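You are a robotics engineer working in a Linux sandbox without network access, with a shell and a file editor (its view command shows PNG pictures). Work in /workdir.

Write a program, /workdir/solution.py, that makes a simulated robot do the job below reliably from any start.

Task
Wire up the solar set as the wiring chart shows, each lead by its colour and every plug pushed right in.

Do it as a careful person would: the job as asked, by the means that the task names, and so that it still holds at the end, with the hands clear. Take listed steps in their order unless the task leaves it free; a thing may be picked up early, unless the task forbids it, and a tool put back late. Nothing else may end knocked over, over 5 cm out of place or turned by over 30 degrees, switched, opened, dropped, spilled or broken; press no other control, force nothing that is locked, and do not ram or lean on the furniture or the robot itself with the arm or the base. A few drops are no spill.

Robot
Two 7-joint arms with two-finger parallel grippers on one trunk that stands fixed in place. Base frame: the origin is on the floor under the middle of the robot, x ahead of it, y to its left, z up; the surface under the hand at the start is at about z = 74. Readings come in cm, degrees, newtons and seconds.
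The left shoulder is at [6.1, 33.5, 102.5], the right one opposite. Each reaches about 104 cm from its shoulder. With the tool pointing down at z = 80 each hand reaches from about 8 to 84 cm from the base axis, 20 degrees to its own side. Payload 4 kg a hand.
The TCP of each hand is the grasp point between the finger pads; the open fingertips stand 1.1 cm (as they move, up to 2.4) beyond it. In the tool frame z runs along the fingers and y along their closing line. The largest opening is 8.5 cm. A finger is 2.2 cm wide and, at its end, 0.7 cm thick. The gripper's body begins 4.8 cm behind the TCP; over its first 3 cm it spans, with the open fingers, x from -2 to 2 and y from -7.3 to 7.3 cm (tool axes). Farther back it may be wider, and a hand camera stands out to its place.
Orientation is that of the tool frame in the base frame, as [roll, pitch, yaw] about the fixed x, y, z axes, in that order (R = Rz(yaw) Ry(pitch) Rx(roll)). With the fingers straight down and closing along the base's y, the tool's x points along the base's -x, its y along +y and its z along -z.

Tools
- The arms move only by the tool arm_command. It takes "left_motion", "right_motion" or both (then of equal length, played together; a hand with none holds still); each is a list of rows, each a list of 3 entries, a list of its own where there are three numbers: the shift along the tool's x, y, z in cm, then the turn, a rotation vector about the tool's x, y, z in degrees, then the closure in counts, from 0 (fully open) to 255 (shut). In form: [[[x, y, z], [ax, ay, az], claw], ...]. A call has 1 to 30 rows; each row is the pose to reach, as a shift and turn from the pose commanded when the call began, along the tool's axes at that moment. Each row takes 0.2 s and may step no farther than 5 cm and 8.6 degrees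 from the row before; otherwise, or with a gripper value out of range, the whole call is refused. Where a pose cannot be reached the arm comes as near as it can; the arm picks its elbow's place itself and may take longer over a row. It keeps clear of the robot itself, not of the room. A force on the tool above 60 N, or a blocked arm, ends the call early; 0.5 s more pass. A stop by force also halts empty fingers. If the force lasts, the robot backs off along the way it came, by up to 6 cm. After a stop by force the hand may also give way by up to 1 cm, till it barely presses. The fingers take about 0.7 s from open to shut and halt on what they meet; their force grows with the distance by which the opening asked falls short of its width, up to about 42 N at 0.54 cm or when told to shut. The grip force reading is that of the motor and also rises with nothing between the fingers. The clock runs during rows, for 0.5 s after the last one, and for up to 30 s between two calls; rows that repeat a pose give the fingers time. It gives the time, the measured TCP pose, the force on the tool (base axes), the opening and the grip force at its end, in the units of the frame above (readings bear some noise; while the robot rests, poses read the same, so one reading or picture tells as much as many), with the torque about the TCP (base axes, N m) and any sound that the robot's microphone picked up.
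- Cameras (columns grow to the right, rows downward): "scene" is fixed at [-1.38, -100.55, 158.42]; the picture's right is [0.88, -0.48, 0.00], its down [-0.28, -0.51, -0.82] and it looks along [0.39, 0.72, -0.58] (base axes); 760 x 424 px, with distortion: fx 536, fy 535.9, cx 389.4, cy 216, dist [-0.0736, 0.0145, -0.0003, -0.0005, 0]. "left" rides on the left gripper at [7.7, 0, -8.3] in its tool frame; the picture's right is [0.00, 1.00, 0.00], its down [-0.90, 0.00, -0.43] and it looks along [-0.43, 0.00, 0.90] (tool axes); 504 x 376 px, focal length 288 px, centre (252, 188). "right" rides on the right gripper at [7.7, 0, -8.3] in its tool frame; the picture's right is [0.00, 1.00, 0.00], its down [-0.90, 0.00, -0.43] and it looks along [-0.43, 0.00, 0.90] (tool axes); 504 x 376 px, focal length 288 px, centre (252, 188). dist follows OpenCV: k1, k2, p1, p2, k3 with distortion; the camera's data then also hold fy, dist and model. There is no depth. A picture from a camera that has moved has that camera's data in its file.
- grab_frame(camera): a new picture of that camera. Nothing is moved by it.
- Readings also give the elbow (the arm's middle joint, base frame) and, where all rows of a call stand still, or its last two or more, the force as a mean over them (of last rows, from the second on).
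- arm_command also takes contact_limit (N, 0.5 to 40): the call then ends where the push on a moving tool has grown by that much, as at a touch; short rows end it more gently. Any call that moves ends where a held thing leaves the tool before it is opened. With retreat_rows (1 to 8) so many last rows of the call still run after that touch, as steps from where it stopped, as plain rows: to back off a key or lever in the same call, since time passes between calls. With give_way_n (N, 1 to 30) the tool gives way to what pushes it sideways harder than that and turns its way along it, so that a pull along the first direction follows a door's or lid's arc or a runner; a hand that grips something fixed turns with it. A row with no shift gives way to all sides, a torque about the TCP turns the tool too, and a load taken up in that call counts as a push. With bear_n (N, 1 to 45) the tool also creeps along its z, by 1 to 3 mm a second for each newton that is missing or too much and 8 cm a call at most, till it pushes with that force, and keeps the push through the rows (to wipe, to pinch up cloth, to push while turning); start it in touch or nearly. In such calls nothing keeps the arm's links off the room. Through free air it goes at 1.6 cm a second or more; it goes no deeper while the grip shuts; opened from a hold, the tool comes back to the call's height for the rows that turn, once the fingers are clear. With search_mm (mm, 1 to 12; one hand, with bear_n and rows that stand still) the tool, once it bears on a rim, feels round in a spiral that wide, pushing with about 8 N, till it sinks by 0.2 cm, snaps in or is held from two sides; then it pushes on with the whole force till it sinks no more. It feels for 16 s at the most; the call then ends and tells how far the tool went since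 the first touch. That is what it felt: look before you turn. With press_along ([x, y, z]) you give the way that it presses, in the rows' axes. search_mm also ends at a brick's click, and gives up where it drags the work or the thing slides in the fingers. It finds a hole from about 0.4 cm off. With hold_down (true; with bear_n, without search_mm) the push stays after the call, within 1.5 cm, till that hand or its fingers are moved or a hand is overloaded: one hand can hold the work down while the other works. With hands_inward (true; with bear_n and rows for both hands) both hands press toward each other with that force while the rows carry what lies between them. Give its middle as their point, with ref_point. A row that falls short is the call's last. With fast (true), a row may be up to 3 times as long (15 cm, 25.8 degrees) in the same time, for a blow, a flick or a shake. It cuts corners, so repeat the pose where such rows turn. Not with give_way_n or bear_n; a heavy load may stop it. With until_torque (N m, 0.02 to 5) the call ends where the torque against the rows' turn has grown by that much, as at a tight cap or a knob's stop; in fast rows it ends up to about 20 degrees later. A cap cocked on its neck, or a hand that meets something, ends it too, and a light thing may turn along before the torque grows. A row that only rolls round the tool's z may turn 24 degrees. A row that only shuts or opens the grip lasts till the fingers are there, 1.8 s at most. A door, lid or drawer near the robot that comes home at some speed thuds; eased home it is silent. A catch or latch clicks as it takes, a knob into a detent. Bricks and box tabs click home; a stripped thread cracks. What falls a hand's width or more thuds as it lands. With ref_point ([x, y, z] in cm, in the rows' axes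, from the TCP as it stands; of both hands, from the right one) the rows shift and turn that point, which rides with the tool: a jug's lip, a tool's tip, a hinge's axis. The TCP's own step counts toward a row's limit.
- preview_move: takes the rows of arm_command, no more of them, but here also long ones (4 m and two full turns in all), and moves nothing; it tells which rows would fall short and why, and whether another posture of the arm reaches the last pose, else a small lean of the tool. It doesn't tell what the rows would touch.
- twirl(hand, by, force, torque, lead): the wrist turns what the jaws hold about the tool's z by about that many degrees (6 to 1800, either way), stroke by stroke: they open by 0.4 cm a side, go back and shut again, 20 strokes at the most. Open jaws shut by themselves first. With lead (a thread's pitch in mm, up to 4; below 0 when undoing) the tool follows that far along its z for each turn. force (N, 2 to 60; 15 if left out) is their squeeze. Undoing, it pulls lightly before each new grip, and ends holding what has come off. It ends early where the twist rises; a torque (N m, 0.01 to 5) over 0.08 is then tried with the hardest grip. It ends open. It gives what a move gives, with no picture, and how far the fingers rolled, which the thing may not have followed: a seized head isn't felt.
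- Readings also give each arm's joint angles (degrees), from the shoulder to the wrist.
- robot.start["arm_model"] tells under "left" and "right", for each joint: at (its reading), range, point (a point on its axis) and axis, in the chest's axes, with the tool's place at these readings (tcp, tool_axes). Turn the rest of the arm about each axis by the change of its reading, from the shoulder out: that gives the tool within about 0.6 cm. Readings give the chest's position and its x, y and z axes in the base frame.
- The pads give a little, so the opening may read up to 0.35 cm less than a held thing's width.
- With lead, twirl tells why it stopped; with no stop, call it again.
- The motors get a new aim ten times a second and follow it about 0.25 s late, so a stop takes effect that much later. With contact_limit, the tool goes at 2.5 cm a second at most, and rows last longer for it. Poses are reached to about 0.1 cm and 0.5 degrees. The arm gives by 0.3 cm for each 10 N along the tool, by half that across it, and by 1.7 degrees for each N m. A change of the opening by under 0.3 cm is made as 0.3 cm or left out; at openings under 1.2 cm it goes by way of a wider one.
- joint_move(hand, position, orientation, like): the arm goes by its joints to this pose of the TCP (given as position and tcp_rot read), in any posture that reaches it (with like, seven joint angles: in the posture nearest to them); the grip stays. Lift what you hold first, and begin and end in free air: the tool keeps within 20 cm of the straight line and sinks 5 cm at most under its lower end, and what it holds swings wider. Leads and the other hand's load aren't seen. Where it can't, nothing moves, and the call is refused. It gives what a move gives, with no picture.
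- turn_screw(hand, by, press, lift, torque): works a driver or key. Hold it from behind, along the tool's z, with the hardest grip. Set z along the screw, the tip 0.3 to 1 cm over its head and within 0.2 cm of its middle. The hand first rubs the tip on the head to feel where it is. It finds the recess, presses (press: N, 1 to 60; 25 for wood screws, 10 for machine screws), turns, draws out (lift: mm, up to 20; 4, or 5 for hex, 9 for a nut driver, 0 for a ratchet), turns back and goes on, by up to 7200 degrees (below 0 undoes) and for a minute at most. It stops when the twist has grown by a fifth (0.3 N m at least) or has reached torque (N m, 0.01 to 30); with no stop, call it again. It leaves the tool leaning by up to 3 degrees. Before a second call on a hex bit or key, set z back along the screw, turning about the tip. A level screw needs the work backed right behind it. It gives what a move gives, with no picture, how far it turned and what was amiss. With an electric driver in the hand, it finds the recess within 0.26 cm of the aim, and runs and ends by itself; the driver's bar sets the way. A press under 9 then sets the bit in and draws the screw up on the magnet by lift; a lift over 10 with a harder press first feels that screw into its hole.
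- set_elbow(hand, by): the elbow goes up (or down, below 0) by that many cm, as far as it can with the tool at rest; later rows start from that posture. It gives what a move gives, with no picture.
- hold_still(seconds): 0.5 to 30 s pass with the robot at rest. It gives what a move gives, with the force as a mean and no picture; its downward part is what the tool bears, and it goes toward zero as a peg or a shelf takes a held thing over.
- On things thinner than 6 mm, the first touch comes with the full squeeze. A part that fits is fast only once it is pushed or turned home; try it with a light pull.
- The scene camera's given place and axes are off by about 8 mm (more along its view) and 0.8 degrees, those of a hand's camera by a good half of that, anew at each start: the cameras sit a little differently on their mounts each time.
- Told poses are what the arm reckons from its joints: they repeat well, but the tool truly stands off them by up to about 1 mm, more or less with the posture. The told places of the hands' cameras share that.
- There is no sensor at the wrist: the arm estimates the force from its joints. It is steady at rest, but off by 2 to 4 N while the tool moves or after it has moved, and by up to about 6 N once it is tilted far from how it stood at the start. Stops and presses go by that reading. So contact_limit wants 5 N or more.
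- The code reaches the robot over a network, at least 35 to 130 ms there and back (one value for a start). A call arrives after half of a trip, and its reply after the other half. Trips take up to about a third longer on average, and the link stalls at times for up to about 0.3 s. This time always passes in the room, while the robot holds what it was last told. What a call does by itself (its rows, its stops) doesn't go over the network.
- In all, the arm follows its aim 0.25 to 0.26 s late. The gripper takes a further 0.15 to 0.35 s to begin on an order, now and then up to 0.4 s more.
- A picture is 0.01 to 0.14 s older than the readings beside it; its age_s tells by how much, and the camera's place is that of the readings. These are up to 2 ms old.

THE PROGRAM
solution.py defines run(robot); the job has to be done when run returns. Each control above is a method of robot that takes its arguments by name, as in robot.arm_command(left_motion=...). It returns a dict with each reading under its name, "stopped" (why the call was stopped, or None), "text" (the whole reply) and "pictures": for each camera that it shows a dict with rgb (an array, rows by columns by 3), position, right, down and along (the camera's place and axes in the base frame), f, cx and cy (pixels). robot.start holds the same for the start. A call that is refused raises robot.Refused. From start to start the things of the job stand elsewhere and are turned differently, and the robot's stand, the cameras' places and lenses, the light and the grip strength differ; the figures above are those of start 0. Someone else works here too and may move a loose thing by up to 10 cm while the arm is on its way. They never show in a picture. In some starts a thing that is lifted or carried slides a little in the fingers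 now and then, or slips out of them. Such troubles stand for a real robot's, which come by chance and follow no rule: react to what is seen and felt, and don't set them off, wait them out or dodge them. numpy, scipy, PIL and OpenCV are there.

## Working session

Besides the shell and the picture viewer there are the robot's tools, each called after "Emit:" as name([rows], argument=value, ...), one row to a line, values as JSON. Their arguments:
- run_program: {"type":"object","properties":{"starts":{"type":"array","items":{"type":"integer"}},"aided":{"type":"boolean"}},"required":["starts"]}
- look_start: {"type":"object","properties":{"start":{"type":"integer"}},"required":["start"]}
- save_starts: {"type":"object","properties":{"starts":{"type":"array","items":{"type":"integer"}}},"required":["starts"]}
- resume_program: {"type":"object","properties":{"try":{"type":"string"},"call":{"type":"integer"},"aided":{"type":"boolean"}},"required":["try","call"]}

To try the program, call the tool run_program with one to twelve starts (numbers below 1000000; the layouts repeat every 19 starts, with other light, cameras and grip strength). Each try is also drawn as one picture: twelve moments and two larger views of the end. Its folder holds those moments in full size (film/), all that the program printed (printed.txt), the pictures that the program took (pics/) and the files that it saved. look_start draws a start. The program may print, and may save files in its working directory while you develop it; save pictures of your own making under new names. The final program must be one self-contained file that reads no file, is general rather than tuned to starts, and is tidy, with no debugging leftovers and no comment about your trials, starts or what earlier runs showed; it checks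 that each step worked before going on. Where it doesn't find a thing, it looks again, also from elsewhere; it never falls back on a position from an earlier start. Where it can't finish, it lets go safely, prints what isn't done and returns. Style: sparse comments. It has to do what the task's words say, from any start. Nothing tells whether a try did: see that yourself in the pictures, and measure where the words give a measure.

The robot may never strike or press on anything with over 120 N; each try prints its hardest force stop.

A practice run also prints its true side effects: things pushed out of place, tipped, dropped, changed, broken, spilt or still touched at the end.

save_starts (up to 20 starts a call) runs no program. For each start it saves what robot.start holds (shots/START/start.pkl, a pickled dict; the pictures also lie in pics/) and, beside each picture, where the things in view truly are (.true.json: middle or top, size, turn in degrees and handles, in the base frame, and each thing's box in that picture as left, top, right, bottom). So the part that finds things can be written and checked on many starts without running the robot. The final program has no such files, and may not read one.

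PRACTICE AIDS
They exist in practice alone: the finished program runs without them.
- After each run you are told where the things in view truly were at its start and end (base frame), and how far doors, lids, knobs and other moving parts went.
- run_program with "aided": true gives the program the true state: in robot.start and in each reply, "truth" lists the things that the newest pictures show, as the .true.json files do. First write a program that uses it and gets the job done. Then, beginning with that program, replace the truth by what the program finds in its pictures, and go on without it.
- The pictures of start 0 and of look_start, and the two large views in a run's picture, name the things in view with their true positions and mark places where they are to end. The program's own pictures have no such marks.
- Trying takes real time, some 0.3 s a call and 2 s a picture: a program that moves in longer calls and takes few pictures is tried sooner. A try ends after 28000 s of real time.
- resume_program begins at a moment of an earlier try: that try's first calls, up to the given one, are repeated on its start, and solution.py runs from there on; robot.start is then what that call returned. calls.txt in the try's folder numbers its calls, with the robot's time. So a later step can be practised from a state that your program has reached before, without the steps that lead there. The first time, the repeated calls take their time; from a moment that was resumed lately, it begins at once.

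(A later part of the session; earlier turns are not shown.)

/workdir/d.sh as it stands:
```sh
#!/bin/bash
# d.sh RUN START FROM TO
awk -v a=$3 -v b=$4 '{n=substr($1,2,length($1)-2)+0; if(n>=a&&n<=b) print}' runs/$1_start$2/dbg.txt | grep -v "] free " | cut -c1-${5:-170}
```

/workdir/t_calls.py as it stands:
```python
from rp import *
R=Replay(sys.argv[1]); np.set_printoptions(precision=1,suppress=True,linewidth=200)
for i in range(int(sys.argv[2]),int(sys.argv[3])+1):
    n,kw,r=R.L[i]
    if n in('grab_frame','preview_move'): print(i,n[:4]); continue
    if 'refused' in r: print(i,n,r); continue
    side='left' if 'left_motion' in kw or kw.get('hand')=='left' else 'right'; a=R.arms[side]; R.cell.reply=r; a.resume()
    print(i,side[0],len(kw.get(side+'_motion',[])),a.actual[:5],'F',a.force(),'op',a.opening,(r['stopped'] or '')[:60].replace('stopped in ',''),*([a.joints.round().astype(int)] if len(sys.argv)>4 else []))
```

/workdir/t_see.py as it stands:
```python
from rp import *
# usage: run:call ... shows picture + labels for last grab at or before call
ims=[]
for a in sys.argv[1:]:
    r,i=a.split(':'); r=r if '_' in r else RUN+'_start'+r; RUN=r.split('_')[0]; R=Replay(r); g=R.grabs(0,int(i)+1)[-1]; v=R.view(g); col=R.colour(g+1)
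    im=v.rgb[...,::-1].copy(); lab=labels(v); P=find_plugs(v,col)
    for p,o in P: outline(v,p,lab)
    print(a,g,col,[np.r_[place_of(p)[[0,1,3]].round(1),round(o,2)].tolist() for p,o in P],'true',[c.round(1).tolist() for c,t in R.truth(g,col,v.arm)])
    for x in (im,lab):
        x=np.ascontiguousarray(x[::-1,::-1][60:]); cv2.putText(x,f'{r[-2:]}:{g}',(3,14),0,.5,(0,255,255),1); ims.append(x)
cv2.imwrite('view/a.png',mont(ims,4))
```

Emit:
run_program(starts=[12,16,2,1,4,5,7,9,10,11,3,0], aided=true)

```text
start 12: the program ran to its end; ended at 1129 s after 657 calls; force stops 0; side effects: none; picture: runs/014_start12/film.png
truly, at the start (base frame, cm): yellow lead middle [60.0, 20.7, 74.2]; yellow plug middle [58.8, 32.6, 74.6], turned 16.0 degrees; yellow plug middle [62.9, 33.4, 74.6], turned -174.0 degrees; red lead middle [51.9, -0.8, 74.3]; red plug middle [49.9, 11.9, 74.6], turned 172.0 degrees; red plug middle [54.1, 11.9, 74.6], turned 168.0 degrees; black lead middle [62.6, -28.0, 74.3]; black plug middle [58.7, -15.6, 74.6], turned 165.0 degrees; black plug middle [62.9, -15.0, 74.6], turned 33.0 degrees; white lead middle [41.8, -3.3, 74.3]; white plug middle [42.2, 9.7, 74.6], turned 156.0 degrees; white plug middle [46.3, 8.9, 74.6], turned 2.0 degrees; blue lead middle [47.4, 28.9, 74.3]; blue plug middle [44.7, 41.6, 74.6], turned 178.0 degrees; blue plug middle [48.9, 41.8, 74.6], turned 96.0 degrees; orange lead middle [60.7, -2.0, 74.2]
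truly, at the end (base frame, cm): yellow lead middle [57.3, 36.8, 77.2]; yellow plug middle [65.6, 46.0, 79.0], turned 89.0 degrees; yellow plug middle [65.6, 25.8, 79.0], turned 95.0 degrees; red lead middle [58.5, 24.1, 76.5]; red plug middle [65.6, 22.0, 79.0], turned -92.0 degrees; red plug middle [65.6, 34.5, 79.0], turned 163.0 degrees; black lead middle [53.6, 12.4, 76.5]; black plug middle [65.6, 18.2, 79.0], turned 90.0 degrees; black plug middle [65.6, 4.2, 79.0], turned 90.0 degrees; white lead middle [53.4, 4.1, 76.4]; white plug middle [65.6, 11.0, 79.0], turned 67.0 degrees; white plug middle [65.6, -2.8, 79.0], turned 90.0 degrees; blue lead middle [54.0, -15.7, 77.5]; blue plug middle [65.6, -9.8, 79.0], turned 88.0 degrees; blue plug middle [65.6, -16.5, 79.0], turned 90.0 degrees; orange lead middle [54.9, -11.2, 76.2]
All leads are wired.
wall 2040 s, cpu 23 s

start 16: the program ran to its end; ended at 1341 s after 811 calls; force stops 0; side effects: none; picture: runs/014_start16/film.png
truly, at the start (base frame, cm): yellow lead middle [44.6, 13.7, 74.4]; yellow plug middle [41.4, 26.3, 74.6], turned -179.0 degrees; yellow plug middle [46.5, 26.5, 74.6], turned -179.0 degrees; red lead middle [45.5, -13.9, 74.4]; red plug middle [44.7, -0.9, 74.6], turned -9.0 degrees; red plug middle [48.8, -1.8, 74.6], turned -7.0 degrees; black lead middle [50.6, -37.9, 74.4]; black plug middle [52.7, -25.5, 74.6], turned -35.0 degrees; black plug middle [57.5, -26.4, 74.6], turned -56.0 degrees; white lead middle [37.2, -10.5, 74.3]; white plug middle [36.4, 2.4, 74.6], turned 161.0 degrees; white plug middle [40.6, 2.0, 74.6], turned 7.0 degrees; blue lead middle [41.6, 22.3, 74.2]; blue plug middle [42.0, 36.0, 74.6], turned 158.0 degrees; blue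 plug middle [45.9, 33.7, 74.6], turned 173.0 degrees; orange lead middle [52.9, -4.7, 74.3]
truly, at the end (base frame, cm): yellow lead middle [54.1, 22.6, 76.7]; yellow plug middle [60.6, 36.0, 79.0], turned 95.0 degrees; yellow plug middle [60.6, 15.8, 79.0], turned 91.0 degrees; red lead middle [52.0, 15.5, 76.9]; red plug middle [60.6, 24.5, 79.0], turned -95.0 degrees; red plug middle [60.6, 12.0, 79.0], turned -90.0 degrees; black lead middle [48.4, 0.9, 76.5]; black plug middle [60.6, 8.2, 79.0], turned -90.0 degrees; black plug middle [60.6, -5.8, 79.0], turned 97.0 degrees; white lead middle [48.8, -5.6, 77.5]; white plug middle [60.6, -12.8, 79.0], turned 88.0 degrees; white plug middle [60.6, 1.0, 79.0], turned 90.0 degrees; blue lead middle [48.8, -25.1, 77.7]; blue plug middle [60.6, -19.8, 79.0], turned -92.0 degrees; blue plug middle [60.6, -26.5, 79.0], turned -89.0 degrees; orange lead middle [52.4, -22.1, 77.4]
All leads are wired.
wall 2449 s, cpu 32 s

start 2: the program ran to its end; ended at 1163 s after 712 calls; force stops 0; side effects: none; picture: runs/014_start2/film.png
truly, at the start (base frame, cm): yellow lead middle [58.0, 1.3, 74.3]; yellow plug middle [56.5, 14.1, 74.6], turned 5.0 degrees; yellow plug middle [60.7, 13.9, 74.6], turned 167.0 degrees; red lead middle [51.3, -24.6, 74.5]; red plug middle [49.6, -12.4, 74.6], turned 173.0 degrees; red plug middle [53.8, -12.4, 74.6], turned 172.0 degrees; black lead middle [62.3, -49.6, 74.3]; black plug middle [58.6, -37.2, 74.6], turned 159.0 degrees; black plug middle [62.7, -36.7, 74.6], turned 37.0 degrees; white lead middle [40.1, -11.3, 74.3]; white plug middle [41.3, 1.6, 74.6], turned -12.0 degrees; white plug middle [44.5, 0.8, 74.6], turned -25.0 degrees; blue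 lead middle [46.6, 8.4, 74.3]; blue plug middle [48.0, 21.3, 74.6], turned 158.0 degrees; blue plug middle [52.0, 20.2, 74.6], turned 7.0 degrees; orange lead middle [55.0, -13.7, 74.3]
truly, at the end (base frame, cm): yellow lead middle [54.3, 16.2, 76.6]; yellow plug middle [65.6, 5.8, 79.0], turned 81.0 degrees; yellow plug middle [65.6, 26.0, 79.0], turned 90.0 degrees; red lead middle [53.7, 7.3, 76.7]; red plug middle [65.6, 14.5, 79.0], turned -85.0 degrees; red plug middle [65.6, 2.0, 79.0], turned 89.0 degrees; black lead middle [53.4, -9.5, 77.6]; black plug middle [65.6, -15.8, 79.0], turned -90.0 degrees; black plug middle [65.6, -1.8, 79.0], turned -89.0 degrees; white lead middle [53.4, -16.6, 76.9]; white plug middle [65.6, -22.8, 79.0], turned -89.0 degrees; white plug middle [65.6, -9.0, 79.0], turned -90.0 degrees; blue lead middle [53.3, -32.2, 77.8]; blue plug middle [65.6, -36.5, 79.0], turned -90.0 degrees; blue plug middle [65.6, -29.8, 79.0], turned -91.0 degrees; orange lead middle [55.9, -30.2, 77.1]
All leads are wired.
wall 2180 s, cpu 26 s

start 1: the program ran to its end; ended at 1214 s after 733 calls; force stops 0; side effects: none; picture: runs/014_start1/film.png
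truly, at the start (base frame, cm): yellow lead middle [63.8, 17.5, 74.3]; yellow plug middle [62.4, 30.4, 74.6], turned 3.0 degrees; yellow plug middle [66.6, 30.1, 74.6], turned 167.0 degrees; red lead middle [57.1, -10.7, 74.2]; red plug middle [54.8, 2.0, 74.6], turned 93.0 degrees; red plug middle [59.0, 2.1, 74.6], turned 76.0 degrees; black lead middle [64.6, -38.4, 74.3]; black plug middle [62.5, -25.9, 74.6], turned -58.0 degrees; black plug middle [67.1, -25.3, 74.6], turned 11.0 degrees; white lead middle [50.4, -10.6, 74.3]; white plug middle [47.4, 2.1, 74.6], turned 160.0 degrees; white plug middle [51.6, 2.4, 74.6], turned 30.0 degrees; blue lead middle [53.5, 9.8, 74.3]; blue plug middle [49.6, 20.1, 74.6], turned 151.0 degrees; blue plug middle [53.4, 18.4, 74.6], turned -2.0 degrees; orange lead middle [63.1, -23.8, 74.3]
truly, at the end (base frame, cm): yellow lead middle [59.4, 21.6, 76.8]; yellow plug middle [70.6, 10.8, 79.0], turned -87.0 degrees; yellow plug middle [70.6, 31.0, 79.0], turned 90.0 degrees; red lead middle [58.7, 13.2, 77.6]; red plug middle [70.6, 7.0, 79.0], turned 91.0 degrees; red plug middle [70.6, 19.5, 79.0], turned 90.0 degrees; black lead middle [61.9, -9.1, 78.0]; black plug middle [70.6, 3.2, 79.0], turned 96.0 degrees; black plug middle [70.6, -10.8, 79.0], turned 86.0 degrees; white lead middle [58.6, -9.8, 76.2]; white plug middle [70.6, -4.0, 79.0], turned 88.0 degrees; white plug middle [70.6, -17.8, 79.0], turned 88.0 degrees; blue lead middle [60.7, -24.8, 76.8]; blue plug middle [70.6, -24.8, 79.0], turned 90.0 degrees; blue plug middle [70.6, -31.5, 79.0], turned 90.0 degrees; orange lead middle [64.6, -27.6, 77.2]
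All leads are wired.
wall 2431 s, cpu 27 s

start 4: the program ran to its end; ended at 1214 s after 750 calls; force stops 0; side effects: none; picture: runs/014_start4/film.png
truly, at the start (base frame, cm): yellow lead middle [62.8, 19.2, 74.3]; yellow plug middle [62.3, 32.1, 74.6], turned -2.0 degrees; yellow plug middle [66.5, 31.6, 74.6], turned 166.0 degrees; red lead middle [63.8, -18.7, 74.3]; red plug middle [56.3, -8.1, 74.6], turned -168.0 degrees; red plug middle [60.1, -6.3, 74.6], turned -168.0 degrees; black lead middle [67.0, -37.8, 74.3]; black plug middle [63.9, -26.0, 74.6], turned -169.0 degrees; black plug middle [67.8, -24.6, 74.6], turned -34.0 degrees; white lead middle [47.7, -7.7, 74.3]; white plug middle [48.2, 5.2, 74.6], turned 160.0 degrees; white plug middle [52.3, 4.4, 74.6], turned 10.0 degrees; blue lead middle [50.2, 15.9, 74.2]; blue plug middle [50.7, 28.6, 74.6], turned 166.0 degrees; blue plug middle [54.8, 27.7, 74.6], turned 5.0 degrees; orange lead middle [68.4, -11.3, 74.7]
truly, at the end (base frame, cm): yellow lead middle [59.4, 21.5, 76.7]; yellow plug middle [70.6, 10.8, 79.0], turned -86.0 degrees; yellow plug middle [70.6, 31.0, 79.0], turned 90.0 degrees; red lead middle [63.1, 13.5, 78.3]; red plug middle [70.6, 19.5, 79.0], turned 91.0 degrees; red plug middle [70.6, 7.0, 79.0], turned -45.0 degrees; black lead middle [61.8, 0.3, 77.8]; black plug middle [70.6, 3.2, 79.0], turned 93.0 degrees; black plug middle [70.6, -10.8, 79.0], turned 91.0 degrees; white lead middle [63.1, -9.5, 77.4]; white plug middle [70.6, -17.8, 79.0], turned 110.0 degrees; white plug middle [70.6, -4.0, 79.0], turned 93.0 degrees; blue lead middle [60.3, -29.2, 77.3]; blue plug middle [70.6, -31.5, 79.0], turned 120.0 degrees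; blue plug middle [70.6, -24.8, 79.0], turned 88.0 degrees; orange lead middle [59.8, -26.4, 76.2]
All leads are wired.
wall 2210 s, cpu 29 s

start 5: the program ran to its end; ended at 1070 s after 663 calls; force stops 0; side effects: none; picture: runs/014_start5/film.png
truly, at the start (base frame, cm): yellow lead middle [67.2, 20.6, 74.2]; yellow plug middle [63.6, 32.8, 74.6], turned 16.0 degrees; yellow plug middle [67.8, 33.7, 74.6], turned -171.0 degrees; red lead middle [47.3, -16.1, 74.2]; red plug middle [45.2, -3.3, 74.6], turned 171.0 degrees; red plug middle [49.4, -3.3, 74.6], turned 1.0 degrees; black lead middle [67.6, -32.8, 74.2]; black plug middle [64.1, -20.6, 74.6], turned -176.0 degrees; black plug middle [68.2, -19.7, 74.6], turned -172.0 degrees; white lead middle [51.6, -3.6, 74.4]; white plug middle [50.4, 9.2, 74.6], turned -177.0 degrees; white plug middle [53.5, 9.1, 74.6], turned 176.0 degrees; blue lead middle [52.9, 16.5, 74.2]; blue plug middle [46.0, 27.6, 74.6], turned 174.0 degrees; blue plug middle [50.1, 27.4, 74.6], turned 15.0 degrees; orange lead middle [66.6, -8.6, 74.2]
truly, at the end (base frame, cm): yellow plug middle [70.6, 15.8, 79.0], turned -93.0 degrees; red lead middle [60.0, 17.1, 76.9]; red plug middle [70.6, 24.5, 79.0], turned -96.0 degrees; red plug middle [70.6, 12.0, 79.0], turned 92.0 degrees; black lead middle [58.6, 2.6, 76.6]; black plug middle [70.6, 8.2, 79.0], turned 90.0 degrees; black plug middle [70.6, -5.8, 79.0], turned 91.0 degrees; white lead middle [58.5, -5.0, 76.3]; white plug middle [70.6, 1.0, 79.0], turned -63.0 degrees; white plug middle [70.6, -12.8, 79.0], turned 90.0 degrees; blue lead middle [58.9, -26.4, 76.3]; blue plug middle [70.6, -19.8, 79.0], turned 85.0 degrees;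 blue plug middle [70.6, -26.5, 79.0], turned 90.0 degrees; orange lead middle [60.0, -21.2, 76.1]; orange plug middle [70.6, -9.3, 79.0], turned -57.0 degrees; orange plug middle [70.6, -34.5, 79.0], turned 88.0 degrees
All leads are wired.
wall 2025 s, cpu 22 s

start 7: the program ran to its end; ended at 1531 s after 973 calls; force stops 0; side effects: none; picture: runs/014_start7/film.png
truly, at the start (base frame, cm): yellow lead middle [56.4, 13.4, 74.3]; yellow plug middle [52.1, 25.6, 74.6], turned 16.0 degrees; yellow plug middle [56.2, 26.4, 74.6], turned -179.0 degrees; red lead middle [48.7, -5.9, 74.3]; red plug middle [50.9, 6.4, 74.6], turned 145.0 degrees; red plug middle [53.8, 6.2, 74.6], turned -7.0 degrees; black lead middle [57.4, -39.5, 74.3]; black plug middle [57.1, -26.5, 74.6], turned 158.0 degrees; black plug middle [61.2, -27.2, 74.6], turned 173.0 degrees; white lead middle [40.6, -0.5, 74.4]; white plug middle [40.3, 12.0, 74.6], turned -30.0 degrees; white plug middle [44.7, 11.6, 74.6], turned 163.0 degrees; blue lead middle [60.8, 26.5, 74.3]; blue plug middle [54.9, 38.0, 74.6], turned -169.0 degrees; blue plug middle [58.9, 39.3, 74.6], turned 111.0 degrees; orange lead middle [52.9, -12.3, 74.3]
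truly, at the end (base frame, cm): yellow lead middle [54.9, 26.7, 76.9]; yellow plug middle [65.6, 36.0, 79.0], turned 90.0 degrees; red lead middle [54.8, 17.2, 76.5]; red plug middle [65.6, 24.5, 79.0], turned -88.0 degrees; black lead middle [59.7, 2.4, 77.9]; black plug middle [65.6, -5.8, 79.0], turned -90.0 degrees; white lead middle [53.6, -5.5, 77.6]; white plug middle [65.6, -12.8, 79.0], turned -82.0 degrees; blue lead middle [57.5, -18.1, 78.4]; blue plug middle [65.6, -26.5, 79.0], turned -91.0 degrees; blue plug middle [65.6, -19.8, 79.0], turned -90.0 degrees; orange lead middle [60.3, -21.2, 77.1]; orange plug middle [65.6, -9.3, 79.0], turned -70.0 degrees; orange plug middle [65.6, -34.5, 79.0], turned 90.0 degrees; green lead middle [55.1, -28.3, 77.3]; green plug middle [65.6, -16.3, 79.0], turned -90.0 degrees
All leads are wired.
wall 2695 s, cpu 33 s

start 9: the program ran to its end; ended at 1290 s after 802 calls; force stops 0; side effects: none; picture: runs/014_start9/film.png
truly, at the start (base frame, cm): yellow lead middle [50.6, 26.6, 74.3]; yellow plug middle [48.5, 39.1, 74.6], turned 179.0 degrees; yellow plug middle [52.7, 39.6, 74.6], turned 179.0 degrees; red lead middle [41.9, -2.0, 74.3]; red plug middle [36.5, 10.4, 74.6], turned -38.0 degrees; red plug middle [42.6, 10.7, 74.6], turned 179.0 degrees; black lead middle [45.8, -30.3, 74.3]; black plug middle [49.0, -17.8, 74.6], turned 143.0 degrees; black plug middle [52.9, -19.5, 74.6], turned -11.0 degrees; white lead middle [36.6, 5.0, 74.3]; white plug middle [35.7, 17.9, 74.6], turned 168.0 degrees; white plug middle [40.0, 17.5, 74.6], turned 2.0 degrees; blue lead middle [46.2, 26.8, 74.3]; blue plug middle [39.6, 37.8, 74.6], turned 25.0 degrees; blue plug middle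 [42.7, 39.2, 74.6], turned 22.0 degrees; orange lead middle [53.2, 2.1, 74.2]
truly, at the end (base frame, cm): yellow lead middle [46.2, 35.0, 75.9]; yellow plug middle [55.6, 46.0, 79.0], turned 85.0 degrees; yellow plug middle [55.6, 25.8, 79.0], turned 99.0 degrees; red lead middle [48.3, 24.0, 76.6]; red plug middle [55.6, 22.0, 79.0], turned -86.0 degrees; red plug middle [55.6, 34.5, 79.0], turned -85.0 degrees; black lead middle [43.5, 10.5, 76.5]; black plug middle [55.6, 18.2, 79.0], turned -89.0 degrees; white lead middle [43.6, 3.4, 76.6]; white plug middle [55.6, -2.8, 79.0], turned 87.0 degrees; blue lead middle [43.0, -13.0, 77.6]; blue plug middle [55.6, -9.8, 79.0], turned 90.0 degrees; blue plug middle [55.6, -16.5, 79.0], turned 90.0 degrees; orange lead middle [47.6, -12.5, 77.7]; orange plug middle [55.6, 0.7, 79.0], turned 117.0 degrees; orange plug middle [55.6, -24.5, 79.0], turned 89.0 degrees
All leads are wired.
wall 2394 s, cpu 30 s

start 10: the program ran to its end; ended at 1410 s after 806 calls; force stops 0; side effects: none; picture: runs/014_start10/film.png
truly, at the start (base frame, cm): yellow lead middle [48.6, 17.3, 74.3]; yellow plug middle [49.0, 30.2, 74.6], turned -5.0 degrees; yellow plug middle [53.2, 29.4, 74.6], turned 159.0 degrees; red lead middle [42.3, -21.2, 74.3]; red plug middle [39.0, -9.7, 74.6], turned 9.0 degrees; red plug middle [43.2, -9.2, 74.6], turned 165.0 degrees; black lead middle [49.9, -50.6, 74.3]; black plug middle [49.3, -37.7, 74.6], turned 150.0 degrees; black plug middle [53.5, -38.1, 74.6], turned 19.0 degrees; white lead middle [39.6, -11.9, 74.3]; white plug middle [31.5, -1.8, 74.6], turned -170.0 degrees; white plug middle [35.2, 0.3, 74.6], turned 55.0 degrees; blue lead middle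 [40.3, 4.5, 74.2]; blue plug middle [39.1, 17.6, 74.6], turned 167.0 degrees; blue plug middle [43.2, 16.9, 74.6], turned 40.0 degrees; orange lead middle [51.8, -21.8, 74.2]
truly, at the end (base frame, cm): yellow lead middle [44.3, 16.4, 76.8]; yellow plug middle [55.6, 5.8, 79.0], turned 113.0 degrees; yellow plug middle [55.6, 26.0, 79.0], turned 90.0 degrees; red lead middle [43.9, 7.2, 77.0]; red plug middle [55.6, 14.5, 79.0], turned 90.0 degrees; red plug middle [55.6, 2.0, 79.0], turned -90.0 degrees; black lead middle [43.4, -9.2, 77.3]; black plug middle [55.6, -15.8, 79.0], turned -90.0 degrees; black plug middle [55.6, -1.8, 79.0], turned -91.0 degrees; white lead middle [51.0, -19.3, 78.8]; white plug middle [55.6, -9.0, 79.0], turned -90.0 degrees; white plug middle [55.6, -22.8, 79.0], turned -88.0 degrees; blue lead middle [43.7, -36.0, 76.9]; blue plug middle [55.6, -29.8, 79.0], turned 94.0 degrees; blue plug middle [55.5, -36.5, 79.1], turned -93.0 degrees; orange lead middle [48.1, -32.4, 77.7]
All leads are wired.
wall 2598 s, cpu 34 s

start 11: the program ran to its end; ended at 1375 s after 749 calls; force stops 0; side effects: none; picture: runs/014_start11/film.png
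truly, at the start (base frame, cm): yellow lead middle [54.7, 32.5, 74.3]; yellow plug middle [54.2, 45.4, 74.6], turned -1.0 degrees; yellow plug middle [58.4, 44.9, 74.6], turned 163.0 degrees; red lead middle [46.4, -3.9, 74.3]; red plug middle [44.6, 8.9, 74.6], turned -9.0 degrees; red plug middle [48.7, 8.0, 74.6], turned 85.0 degrees; black lead middle [57.0, -29.1, 74.2]; black plug middle [53.4, -16.9, 74.6], turned -175.0 degrees; black plug middle [57.5, -16.0, 74.6], turned 19.0 degrees; white lead middle [43.0, 10.6, 74.3]; white plug middle [38.0, 22.6, 74.6], turned 168.0 degrees; white plug middle [42.1, 23.6, 74.6], turned 36.0 degrees; blue lead middle [34.9, 35.6, 74.2]; blue plug middle [39.7, 47.6, 74.6], turned -31.0 degrees; blue plug middle [43.3, 45.5, 74.6], turned -31.0 degrees; orange lead middle [52.9, 6.0, 74.2]
truly, at the end (base frame, cm): yellow lead middle [54.2, 32.7, 76.6]; yellow plug middle [60.6, 46.0, 79.0], turned -90.0 degrees; yellow plug middle [60.6, 25.8, 79.0], turned 91.0 degrees; red lead middle [53.9, 25.2, 77.1]; red plug middle [60.6, 22.0, 79.0], turned -88.0 degrees; red plug middle [60.6, 34.5, 79.0], turned -89.0 degrees; black lead middle [49.3, 10.6, 77.5]; black plug middle [60.6, 4.2, 79.1], turned 93.0 degrees; black plug middle [60.6, 18.2, 79.0], turned 90.0 degrees; white lead middle [48.7, 4.5, 77.4]; white plug middle [60.6, -2.8, 79.0], turned -93.0 degrees; white plug middle [60.6, 11.0, 79.0], turned 90.0 degrees; blue lead middle [48.1, -14.1, 76.7]; blue plug middle [60.6, -9.8, 79.0], turned -90.0 degrees; blue plug middle [60.6, -16.5, 79.0], turned -90.0 degrees; orange lead middle [53.0, -12.4, 76.8]
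All leads are wired.
wall 2375 s, cpu 27 s

start 3: the program ran to its end; ended at 1194 s after 698 calls; force stops 0; side effects: none; picture: runs/014_start3/film.png
truly, at the start (base frame, cm): yellow lead middle [70.8, -26.9, 74.3]; yellow plug middle [80.1, -18.0, 74.6], turned -51.0 degrees; yellow plug middle [82.5, -21.5, 74.6], turned 117.0 degrees; red lead middle [44.7, -46.6, 74.7]; red plug middle [49.3, -35.5, 74.6], turned -28.0 degrees; red plug middle [52.9, -37.7, 74.6], turned 147.0 degrees; black lead middle [33.2, -68.9, 74.3]; black plug middle [40.6, -58.3, 74.6], turned 113.0 degrees; black plug middle [43.6, -61.2, 74.6], turned -20.0 degrees; white lead middle [49.1, -36.3, 74.3]; white plug middle [50.9, -23.4, 74.6], turned 130.0 degrees; white plug middle [54.9, -24.6, 74.6], turned 0.0 degrees; blue lead middle [59.6, -26.3, 74.2]; blue plug middle [66.0, -14.8, 74.6], turned 130.0 degrees; blue plug middle [68.9, -17.9, 74.6], turned -12.0 degrees; orange lead middle [48.6, -50.5, 74.2]
truly, at the end (base frame, cm): yellow lead middle [72.6, -21.5, 76.1]; yellow plug middle [71.7, -35.2, 79.0], turned -111.0 degrees; yellow plug middle [86.0, -20.9, 79.0], turned 46.0 degrees; red lead middle [66.2, -24.3, 76.9]; red plug middle [77.8, -29.0, 79.0], turned 45.0 degrees; red plug middle [69.0, -37.9, 79.0], turned 45.0 degrees; black lead middle [55.2, -35.5, 77.9]; black plug middle [66.3, -40.6, 79.0], turned 53.0 degrees; black plug middle [56.4, -50.5, 79.0], turned 43.0 degrees; white lead middle [48.9, -41.0, 77.0]; white plug middle [61.2, -45.6, 79.0], turned 176.0 degrees; white plug middle [51.5, -55.4, 79.0], turned 45.0 degrees; blue lead middle [35.1, -60.1, 76.7]; blue plug middle [41.8, -65.1, 79.0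], turned 39.0 degrees; blue plug middle [46.5, -60.4, 79.0], turned 45.0 degrees; orange lead middle [38.5, -54.4, 75.8]
All leads are wired.
wall 2298 s, cpu 25 s

start 0: the program ran to its end; ended at 1861 s after 1167 calls; force stops 0; side effects: none; picture: runs/014_start0/film.png
truly, at the start (base frame, cm): yellow lead middle [55.1, 7.5, 74.3]; yellow plug middle [53.9, 17.8, 74.6], turned 19.0 degrees; yellow plug middle [58.0, 18.8, 74.6], turned -170.0 degrees; red lead middle [53.1, -15.4, 74.5]; red plug middle [45.4, -4.7, 74.6], turned 27.0 degrees; red plug middle [49.4, -3.3, 74.6], turned 14.0 degrees; black lead middle [57.6, -46.8, 74.5]; black plug middle [54.7, -33.7, 74.6], turned -170.0 degrees; black plug middle [59.2, -34.6, 74.6], turned -172.0 degrees; white lead middle [43.1, -8.6, 74.2]; white plug middle [36.7, 2.4, 74.6], turned -164.0 degrees; white plug middle [40.5, 4.2, 74.6], turned 35.0 degrees; blue lead middle [47.0, 14.5, 74.3]; blue plug middle [46.0, 27.5, 74.6], turned 168.0 degrees; blue plug middle [50.1, 27.1, 74.6], turned 98.0 degrees; orange lead middle [54.3, -13.3, 74.3]
truly, at the end (base frame, cm): yellow lead middle [49.6, 20.2, 76.7]; red lead middle [50.2, 9.2, 77.1]; black lead middle [48.5, -3.6, 77.5]; black plug middle [60.6, 3.2, 79.0], turned -96.0 degrees; black plug middle [60.6, -10.8, 79.0], turned 89.0 degrees; white lead middle [48.7, -8.6, 77.2]; white plug middle [60.6, -4.0, 79.0], turned 90.0 degrees; white plug middle [60.6, -17.8, 79.0], turned 90.0 degrees; blue lead middle [54.3, -31.2, 76.6]; blue plug middle [60.6, -31.5, 79.0], turned -90.0 degrees; blue plug middle [60.6, -24.8, 79.0], turned 91.0 degrees; orange lead middle [55.1, -27.0, 76.1]; orange plug middle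 [60.6, -14.3, 79.0], turned -88.0 degrees; orange plug middle [60.6, -39.5, 79.0], turned 90.0 degrees; green lead middle [50.3, -34.9, 76.9]; green plug middle [60.6, -47.5, 79.0], turned -90.0 degrees
All leads are wired.
wall 3481 s, cpu 52 s
```

```bash
cd /workdir && cp -r src src_v4 && python sm.py 014
```

```text
014_start0 | YEL ok ok | ORA ok TUG@112 ok | RED TUG@184 !where_it_was@205 ok !cannot_be_taken@250+ ANEW@265 ok ok | WHI ok ok | BLA !not_lie_free@380+ TUG@397 !STOPPED:stopped in row 3 (right hand): the force@408 !cord_is_caught@412 TUG@420 !where_it_was@451+++ TUG@514 TUG@550 | GRE ok ok | BLU ok TUG@663 ANEW@692 ok NOSNAP@733(-0.56) ok  | BLA TUG@895 TUG@927 ok ok  
   END []
014_start1 | YEL ok ok | ORA ok TUG@136 ANEW@156 ok ok | RED ok ok | WHI ok ok | BLA ok !STOPPED:stopped in row 2 (right hand): the held @360 !fingers_missed_plug@362 !STOPPED:stopped in row 2 (right hand): the held @376 !fingers_missed_plug@378 TUG@384 ok | GRE ok ok | BLU ok !STOPPED:stopped in row 20 (right hand): the arm @526 !not_be_carried@526 !STOPPED:stopped in row 3 (right hand): the force@527 !STOPPED:stopped in row 14 (right hand): the arm @532 ok  
   END []
014_start2 | YEL ok ok | ORA ok ok | RED ok ok | WHI TUG@218 ok ok | BLA TUG@298 ok ok | GRE ok ok | BLU TUG@437 !STOPPED:stopped in row 8 (right hand): the held @449 !cord_is_caught@453 !not_be_carried@475 ok ok  
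   END []
014_start3 | YEL ok !not_lie_free@70 ANEW@76 ok ok | ORA ok ok | RED TUG@184 ok ok | WHI ok ok | BLA !not_lie_free@328 ok ok | GRE ok ok | BLU ok TUG@486 ok  
   END []
014_start4 | YEL ok ok | ORA ok ok | RED ok ok | WHI ok ok | BLA !not_lie_free@294+ TUG@314 ok ok | GRE !not_lie_free@399 TUG@406 ok ok | BLU move ok ok  
   END []
014_start5 | YEL ok ok | ORA ok ok | RED ok ok | WHI ok TUG@263 ok | BLA ok ok | GRE ok ok | BLU ok ok  
   END []
014_start7 | YEL ok ok | ORA ok ok | RED ok ok | WHI ok ok | BLA ok TUG@311 ANEW@348 ok !fingers_missed_plug@386 !not_lie_free@396 ANEW@402 ok !fingers_missed_plug@440++ TUG@478 | GRE ok ok | BLU ok ok  | BLA ok  
   END []
014_start9 | YEL ok ok | ORA ok ok | RED ok ok | WHI NOSNAP@228(0.72) !STOPPED:stopped in row 6 (left hand): the held t@232 !not_go_home@232 ok ANEW@275 ok ok | BLA TUG@353 ok NOSNAP@422(-0.8) NOSNAP@427(-1.17) NOSNAP@434(0.75) !STOPPED:stopped in row 6 (left hand): the held t@435 !not_go_home@435 TUG@463 ok | GRE ok ok | BLU !not_lie_free@574 ok ok  
   END []
014_start10 | YEL ok ok | ORA NOSNAP@110(0.61) NOSNAP@116(0.63) !STOPPED:stopped in row 7 (left hand): the held t@117 !not_go_home@117 ok ok | RED TUG@215 !not_lie_free@242 ok ok | WHI !STOPPED:stopped in row 13 (right hand): the held@319 !not_be_carried@319 ok ok | BLA TUG@384 ok ok | GRE TUG@462 ok ok | BLU !not_lie_free@542+ TUG@561 ok ok  
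   END []
014_start11 | YEL NOSNAP@55(0.63) NOSNAP@59(0.12) !STOPPED:stopped in row 3 (left hand): the held t@60 NOSNAP@60(0.67) !not_go_home@61 !not_be_carried@91+ ok ok | ORA ok ok | RED ok ok | WHI ok ok | BLA TUG@379 ok ok | GRE ok ok | BLU ok ok  
   END []
014_start12 | YEL !not_be_carried@42 ok ok | ORA ok ok | RED ok ok | WHI ok ok | BLA ok TUG@333 ok | GRE ok ok | BLU ok ok  
   END []
014_start16 | YEL TUG@31 !not_be_carried@67+ ok ok | ORA ok ok | RED ok NOSNAP@310(0.72) NOSNAP@316(0.7) !STOPPED:stopped in row 5 (left hand): the held t@317 !not_go_home@317 ANEW@332 ok ok | WHI ok ok | BLA TUG@454 ok ok | GRE ok ok | BLU ok ok  
   END []
```

```bash
cd /workdir && grep -h -B0 "] pull" runs/014_*/dbg.txt | cut -c1-110 | head -40; echo; ./d.sh 014 5 560 663 | grep -E "press" | head -16 | cut -c1-130
```

```text
[268] pull 10 [-0.14 0.01 0.02 0.2 0.32 -0.02] [11.4 1.8 -1.2] 1.19
[269] pull 18 [-1.33 0.02 -0.47 0.15 -1.48 0.27] [2.4 1. 0.8] 1.19
--
[695] pull 10 [ 0. -0. -0.01 -0.01 0.28 -0.11] [13.5 -0.7 -0.71] 1.19
[696] pull 18 [-1.45 0.2 -0.49 0.32 -1.72 0.58] [-0.6 0.5 0.2] 1.19
--
[159] pull 10 [-0.38 0.05 -0.04 -0.17 0.12 0.2 ] [ 8.5 -1. -0.31] 1.2
[160] pull 18 [-1.34 0.32 -0.42 0.07 -1.48 -0.1 ] [-1.7 1.6 -1.2] 1.2
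--
[335] pull 10 [-0.07 -0.03 0.01 -0.14 0.15 -0.26] [11.51 -1.46 1.29] 1.19
[336] pull 18 [-0.42 -0.03 -0.07 -0.24 0.25 -0.26] [12.21 -1.95 4.59] 1.19
[337] pull 26 [-1.71 0.1 -0.68 0.16 -2.15 0.23] [ 0.1 -0.1 -0.5] 1.19
--
[79] pull 10 [-0.3 0.06 0.09 0.35 0.16 0.07] [ 8.91 0.15 -1.29] 1.2
[80] pull 18 [-2.09 0.62 -0.38 0.87 -1.4 -0.11] [ 1.2 -0.49 -0.8 ] 1.2
--
[351] pull 10 [-0.3 0.04 0.06 -0.18 -0.05 0.28] [11.2 1.13 1.91] 1.21
[352] pull 18 [-1.58 0.5 -0.43 0.18 -1.85 0.09] [-0.1 -0.2 0.8] 1.21
--
[406] pull 10 [-0.16 0.04 0.06 -0.28 -0.05 -0.2 ] [11.2 0.63 2.21] 1.21
[407] pull 18 [-1.56 0.52 -0.42 0.26 -1.45 -0.01] [ 0. -1.2 -0.6] 1.21
--
[279] pull 10 [-0.23 0.02 0.04 0.02 0.22 0.29] [ 9.1 -1.09 -0.3 ] 1.2
[280] pull 18 [-1.49 -0.09 -0.46 0.05 -1.18 0.49] [ 0. -0.3 0.1] 1.2

[560] press fuse hub in [-0.06 0.07 0.06 0.39 -0.22 0.17] [-15.3 1.62 0.43] 1.15 False
[561] press fuse hub in [-0.04 0.1 0.06 0.29 -0.02 0.17] [-21.8 1.53 0.64] 1.15 False
[562] press fuse hub in [-0.04 0.1 0.06 0.29 -0.02 0.17] [-22. 1.63 0.54] 1.15 False
[562] pressed fuse hub in 1.19
[570] press fuse hub 1 [ 0. 0.02 -0.01 0.51 -0.21 -0.08] [-11.6 0.91 1.32] 1.19 False
[571] press fuse hub 1 [ 0. 0.04 0. 0.43 -0.51 0.01] [-19.1 0.32 0.94] 1.19 False
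[572] press fuse hub 1 [ 0.01 0.04 0. 0.43 -0.51 0.01] [-19.1 0.62 0.94] 1.19 False
[572] pressed fuse hub 1 1.19
[580] press fuse hub 2 [-0.02 0.01 0.03 0.28 -0.12 -0.18] [-13.2 -1.48 0.53] 1.19 False
[581] press fuse hub 2 [-0.01 0.02 0.04 0.38 -0.22 -0.18] [-19.8 -0.47 -1.36] 1.19 False
[582] press fuse hub 2 [-0.01 0.02 0.04 0.38 -0.22 -0.18] [-19.9 -0.67 -1.56] 1.19 False
[582] pressed fuse hub 2 1.19
[590] press fuse hub 3 [-0.03 0.03 -0.01 0.06 -0.12 -0.27] [-14.2 -0.38 -1.47] 1.19 False
[591] press fuse hub 3 [-0.03 0.03 -0.01 0.28 -0.12 -0.17] [-21.51 -1.37 -2.45] 1.19 False
[592] press fuse hub 3 [-0.03 0.03 -0.01 0.28 -0.12 -0.17] [-21.71 -1.37 -2.35] 1.19 False
[592] pressed fuse hub 3 1.19
```

```bash
cd /workdir && export OMP_NUM_THREADS=1 OPENBLAS_NUM_THREADS=1 && for a in "12 28 46" "16 52 70" "11 76 94" "1 512 534"; do set -- $a; echo; ./d.sh 014 $1 $2 $3 | grep -E "plan|cannot"; python t_calls.py 014_start$1 $(($3-9)) $3 j | grep -vE "grab|prev" | sed 's/  */ /g' | cut -c1-200; done
```

```text
[29] plan 73.01 left [ -8. -14. 101. 0.] [-12. -26.] [-8. 0. 0. 0.] solar panel out
37 l 8 [-11.1 -13.7 9.4 100.9 12.1] F [0.6 1.5 1.1] op 1.2 [21 40 22 88 -3 57 77]
38 l 28 [-11.5 -13.6 42. -0.1 44.8] F [2.8 1.9 1. ] op 1.2 [-106 14 -119 104 29 40 156]
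39 l 16 [-11.5 -13.7 49. -0.2 44.8] F [2.5 1.5 0.8] op 1.2 [-104 14 -121 92 27 53 159]
40 l 13 [ -6.5 -30. 50. -0.1 45.2] F [2.6 1.5 0.6] op 1.2 [-104 -11 -117 78 3 54 162]
42 l 25 [ -7.2 -17.5 33.7 0.5 31. ] F [2.5 0.6 0. ] op 1.2 [-172 -9 -175 96 2 45 176]
43 l 14 [ -6.9 -21.4 0.5 0.4 12. ] F [ 0.1 0.2 -0. ] op 1.2 [-170 -44 -175 100 -5 24 176]
44 l 2 [ -6.8 -21.4 0.5 0.4 12. ] F [ 0.7 0.8 -0.3] op 1.2 [-170 -44 -175 100 -4 24 176]
45 l 1 [ -6.8 -21.4 0.5 0.4 12. ] F [ 0.6 0.8 -0.1] op 2.08 [-170 -44 -175 100 -4 24 176]
46 l 5 [ -7.8 -21.4 6.5 0.4 12.1] F [ 1.2 0.1 -0.2] op 2.08 [-169 -37 -174 100 -4 31 176]

[52] plan 39.23 left [-10. 4. 1. 0.] [-16. -29.] [-8. 0. 0. 0.] solar panel out
61 l 1 [-9.4 4. 0.3 0.9 12.1] F [-0.6 0.3 -0.9] op 1.16 [-36 46 -38 114 63 27 132]
62 l 8 [-11. 4. 9.5 1.4 12. ] F [-1.7 0.6 -1.2] op 1.16 [-46 37 -52 113 48 39 144]
63 l 16 [-11.6 4.1 42. -0.2 45.1] F [-1.5 0.2 -2. ] op 1.16 [-112 29 -127 109 40 47 155]
64 l 16 [-11.5 4. 48.9 -0.2 45. ] F [ 0.7 -0.1 -0.5] op 1.16 [-111 28 -130 96 36 59 159]
65 l 19 [-10.6 -33. 49.9 -0.2 45.2] F [-0.7 1.3 -2.1] op 1.16 [-103 -9 -148 76 28 65 130]
67 l 26 [-8.5 -7.2 20.9 0.9 19.4] F [-2. -0.3 -1.1] op 1.16 [-172 -14 -175 109 1 38 175]
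68 l 10 [-8.7 -6.5 16.1 1.3 16.3] F [0.1 2.1 0.2] op 1.16 [-172 -19 -174 110 0 34 177]
69 l 2 [-8.7 -6.5 16.2 1.3 16.4] F [-0. 2. 0.3] op 1.16 [-172 -19 -174 110 0 34 177]
70 l 1 [-8.7 -6.5 16.1 1.3 16.4] F [-0.4 1.9 -0.1] op 2.09 [-172 -19 -174 111 0 34 177]

[78] plan 66.38 left [-12. -21. 308. 0.] [-16. 11.8] [ -8. -20. 360. 0.] controller solar
85 l 1 [-11.9 -20.8 0.3 307.3 12. ] F [2.1 0.5 0.2] op 1.2 [ 9 39 9 116 -41 23 -93]
86 l 8 [-11.8 -20.7 9.5 307.7 12. ] F [ 1.3 0.4 -0.8] op 1.2 [ 17 28 20 112 -31 38 -104]
87 l 22 [-11.5 -12.7 42. 360.1 44.8] F [ 3.4 -0.5 -1. ] op 1.2 [ 108 26 143 112 -47 56 -132]
88 l 16 [-11.5 -12.7 49. 360. 44.8] F [ 1.7 -0.3 -0.6] op 1.2 [ 106 26 145 99 -43 67 -138]
89 l 17 [-10.5 15.8 50. 360. 45.2] F [ 0.2 1.3 -0. ] op 1.2 [ 96 -7 148 78 -33 69 -122]
91 l 26 [ -8.5 -13.5 17.2 359.4 18.1] F [ 0.5 -0.2 0.4] op 1.2 [ 173 -17 175 112 -1 33 -176]
92 l 9 [ -9. -13.3 5.5 358.6 12.3] F [0.9 0.1 2.2] op 1.2 [ 172 -32 174 114 1 22 -176]
93 l 2 [ -9. -13.3 5.5 358.6 12.3] F [1. 0. 2.2] op 1.2 [ 172 -32 174 114 1 22 -176]
94 l 1 [ -9. -13.4 5.5 358.6 12.3] F [ 0.9 -0. 2.3] op 2.08 [ 172 -32 174 114 1 22 -176]

[516] plan 27.71 right [ -17. -29. -277. 0.] [ -1.73 -55.8 ] [ -8. -56. 0. 0.] fuse hub 4
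525 r 8 [ -17.1 -28.7 9.6 -276.5 11.9] F [ 2.1 -0.9 -1.6] op 1.2 [ 26 44 -9 78 -4 51 -126]
526 r 20 [ -9. -39.3 8.5 -126.8 5.3] F [ 6.1 11.8 -5.8] op 1.2 row 20 (right hand): the arm was blocked; the com [ 12 60 -35 54 34 79 11]
527 r 11 [ -9.3 -38.9 8.7 -126.9 5. ] F [ 6.5 9.2 -4.2] op 1.2 row 3 (right hand): the force on the tool changed [ 13 59 -35 54 33 79 11]
528 r 2 [ -9.4 -38.9 8.6 -126.9 5.1] F [ 6.5 9.3 -4.5] op 1.2 [ 13 59 -35 54 33 79 11]
529 r 1 [ -9.2 -38.5 8.4 -126.9 5.1] F [ 0.6 1.2 -0.4] op 2.04 [ 13 60 -34 54 33 79 11]
530 r 5 [ -9.3 -37.7 13.3 -127.8 2.8] F [ 17.6 21.5 -21.3] op 2.08 [ 14 55 -35 53 31 81 10]
532 r 20 [-13.3 -36.4 17.4 -37.9 -5.6] F [-0.3 -3.6 -1.4] op 2.12 row 14 (right hand): the arm was blocked; the com [ 3 55 -57 59 38 84 94]
534 r 9 [-17.5 -46.6 28.3 0. 0.4] F [-0.1 1.4 -0.7] op 2.04 [-12 43 -69 68 40 93 132]
```

```bash
cd /workdir && export OMP_NUM_THREADS=1 OPENBLAS_NUM_THREADS=1 && ./d.sh 014 1 345 385 | grep -vE "PLUG|ANEW"; ./d.sh 014 7 370 480 | grep -E "find|hover|grip"; ./d.sh 014 0 440 552 | grep -E "find|plan|hover|grip|locat|cord"; python t_see.py 014_start1:349 1:354 7:380 7:434 0:446 0:451 0:510 0:546
```

```text
[348] find black -50.8 [ -16.8 -51. -101.8 0.76]
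[351] plan 10.18 right [ -17. -51. -102. 0.] [ -1.73 -41.8 ] [ -8. -42. 0. 0.] fuse hub in
[355] hover [ -16.58 -50.96 0.85 -104.93 -10.17 -0.19] 0.71 0.0
[359] gripped 0.0 26.2 [-0.46 0.11 0.05 0.12 11.59 0.48] [-1.89 -0.5 5.8 ]
[360] STOPPED stopped in row 2 (right hand): the held thing left the tool; the commanded pose is now the measured one
[362] TROUBLE the fingers missed the plug
[365] find black -32.55 [ -16.5 -51.4 -100.8 0.79]
[368] plan 50.08 right [ -16. -51. -101. 0.] [ -1.73 -41.8 ] [ -8. -42. 0. 0.] fuse hub in
[372] hover [ -16.26 -51.09 0.91 -103.78 -12.66 -0.23] 0.71 0.0
[375] gripped 0.0 26.5 [-0.54 0.09 0. -0.15 11.88 0.43] [-2.59 1. 5.1 ]
[376] STOPPED stopped in row 2 (right hand): the held thing left the tool; the commanded pose is now the measured one
[378] TROUBLE the fingers missed the plug
[381] find black -34.2 [ -16.4 -51.3 -100.2 0.8]
[381] TUG
[384] plan 44.04 right [ -16. -48. -100. 0.] [ -9. -40.] [-13. -40. -0. 0.] None
[372] find black -53.8 [ -18.6 -49.4 -128.9 0.82]
[379] hover [ -18.33 -49.17 1.7 -132.75 -33.64 -0.57] 0.68 0.22
[383] gripped 0.0 26.4 [-0.5 0.07 -0.19 0.14 11.63 0.96] [-0. -0.3 1.8]
[389] find black -28.2 [ -18.5 -49.6 -148.7 0.77]
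[396] hover [ -18.8 -49.1 0.6 -110.54 -0. 0. ] 0.68 0.73
[399] find black -35.7 [ -18.5 -49.5 -142. 0.77]
[426] find black -56.8 [-19. -55.1 -98.4 0.8]
[433] hover [ -18.78 -54.73 1.52 -102.83 -27.58 -1.57] 0.71 0.0
[437] gripped 0.0 27.2 [-0.43 0.05 -0.25 0.32 11.82 1.45] [0.1 0.4 1.8]
[443] find black -35.25 [-18.8 -54.9 -98.4 0.75]
[450] hover [ -18.53 -54.22 1.71 -101.28 -30.82 -2.42] 0.7 0.0
[453] gripped 0.0 26.7 [-0.38 -0.01 -0.35 -0.1 11.91 2.44] [-1. -0.5 0. ]
[459] find black -36.3 [-18.7 -54.5 -96. 0.73]
[466] hover [-18.42 -54.07 1.66 -99.5 -29.35 -2.29] 0.7 0.0
[469] gripped 0.0 27.3 [-0.4 0.01 -0.33 -0.17 11.93 2.38] [ 1.1 -1.3 0.6]
[475] find black -36.0 [-18.6 -54.7 -95.6 0.75]
[441] find black -61
[444] find black -83
[447] find black -39 [-15.6 -82.7 -74.2 0.67] [-19.9 -65.6 125.9 0.61]
[450] plan 39.7 right [ -20. -66. -234. 0.] [-18. -53.8] [ -8. -28. 0. 0.] controller load
[454] find black -68.55
[457] find black -83
[460] find black -39 [-15.6 -82.8 -74.2 0.72] [-19.9 -65.7 126.7 0.62]
[463] plan 83.78 right [ -20. -66. -233. 0.] [-18. -53.8] [ -8. -28. 0. 0.] controller load
[467] find black -68.85
[470] find black -83
[473] find black -39 [-15.6 -82.7 -74.6 0.68] [-19.8 -65.8 126.7 0.58]
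[476] plan 123.34 right [ -20. -66. -233. 0.] [-18. -53.8] [ -8. -28. 0. 0.] controller load
[480] find black -68.55
[483] find black -83
[486] find black -39 [-15.6 -82.7 -74.6 0.66] [-19.9 -65.7 126.3 0.6]
[490] plan 101.92 right [-16. -82. -75. 0.] [-18. -53.8] [ -8. -28. 0. 0.] controller load
[494] find black -75.6
[497] find black -61 [-20.4 -64.8 125.6 0.65]
[500] find black -39
[503] find black -17
[508] find black 5
[514] plan 116.83 right [ -16. -80. -271. 0.] [-18. -52.] [ -18. -46. -270. 0.] None
[520] located [-16.04 -79.87 0.25] [-16.04 -79.87]
[523] cord 0.33 [ -16.03 -79.91 0.01 -270.39 0.21 -0.27] [0. 0.1 1. ]
[531] find black -46.01
[534] find black -61
[539] find black -17
[542] find black -83
[547] find black 5
[550] plan 60.06 left [-19. -46. 96. 0.] [ -9. -40.] [-15. -40. 180. 0.] None
014_start1:349 348 black [[-16.8, -51.0, -101.8, 0.76]] true [[-1.2, -27.7, 4.9], [-16.8, -51.2, 0.6]]
1:354 352 black [[-16.6, -51.0, -102.0, 0.71]] true [[-1.2, -27.7, 4.9], [-16.8, -51.2, 0.6]]
7:380 379 black [[-19.0, -49.2, -98.1, 0.66]] true [[-1.2, -27.7, 5.1], [-18.6, -49.2, 1.3]]
7:434 433 black [[-19.1, -55.2, -81.5, 0.7]] true [[-1.2, -27.7, 5.1], [-19.0, -54.9, 1.1]]
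0:446 444 black [] true [[-15.3, -83.8, 0.6], [-16.7, -84.8, 0.5]]
0:451 451 black [[-22.0, -63.1, 132.0, 0.69]] true [[-15.3, -83.8, 0.6], [-16.7, -84.8, 0.5]]
0:510 508 black [] true [[-15.4, -83.8, 0.7], [-16.8, -84.8, 0.6]]
0:546 542 black [] true [[-18.1, -50.3, 0.5], [-19.7, -50.8, 0.6]]
```

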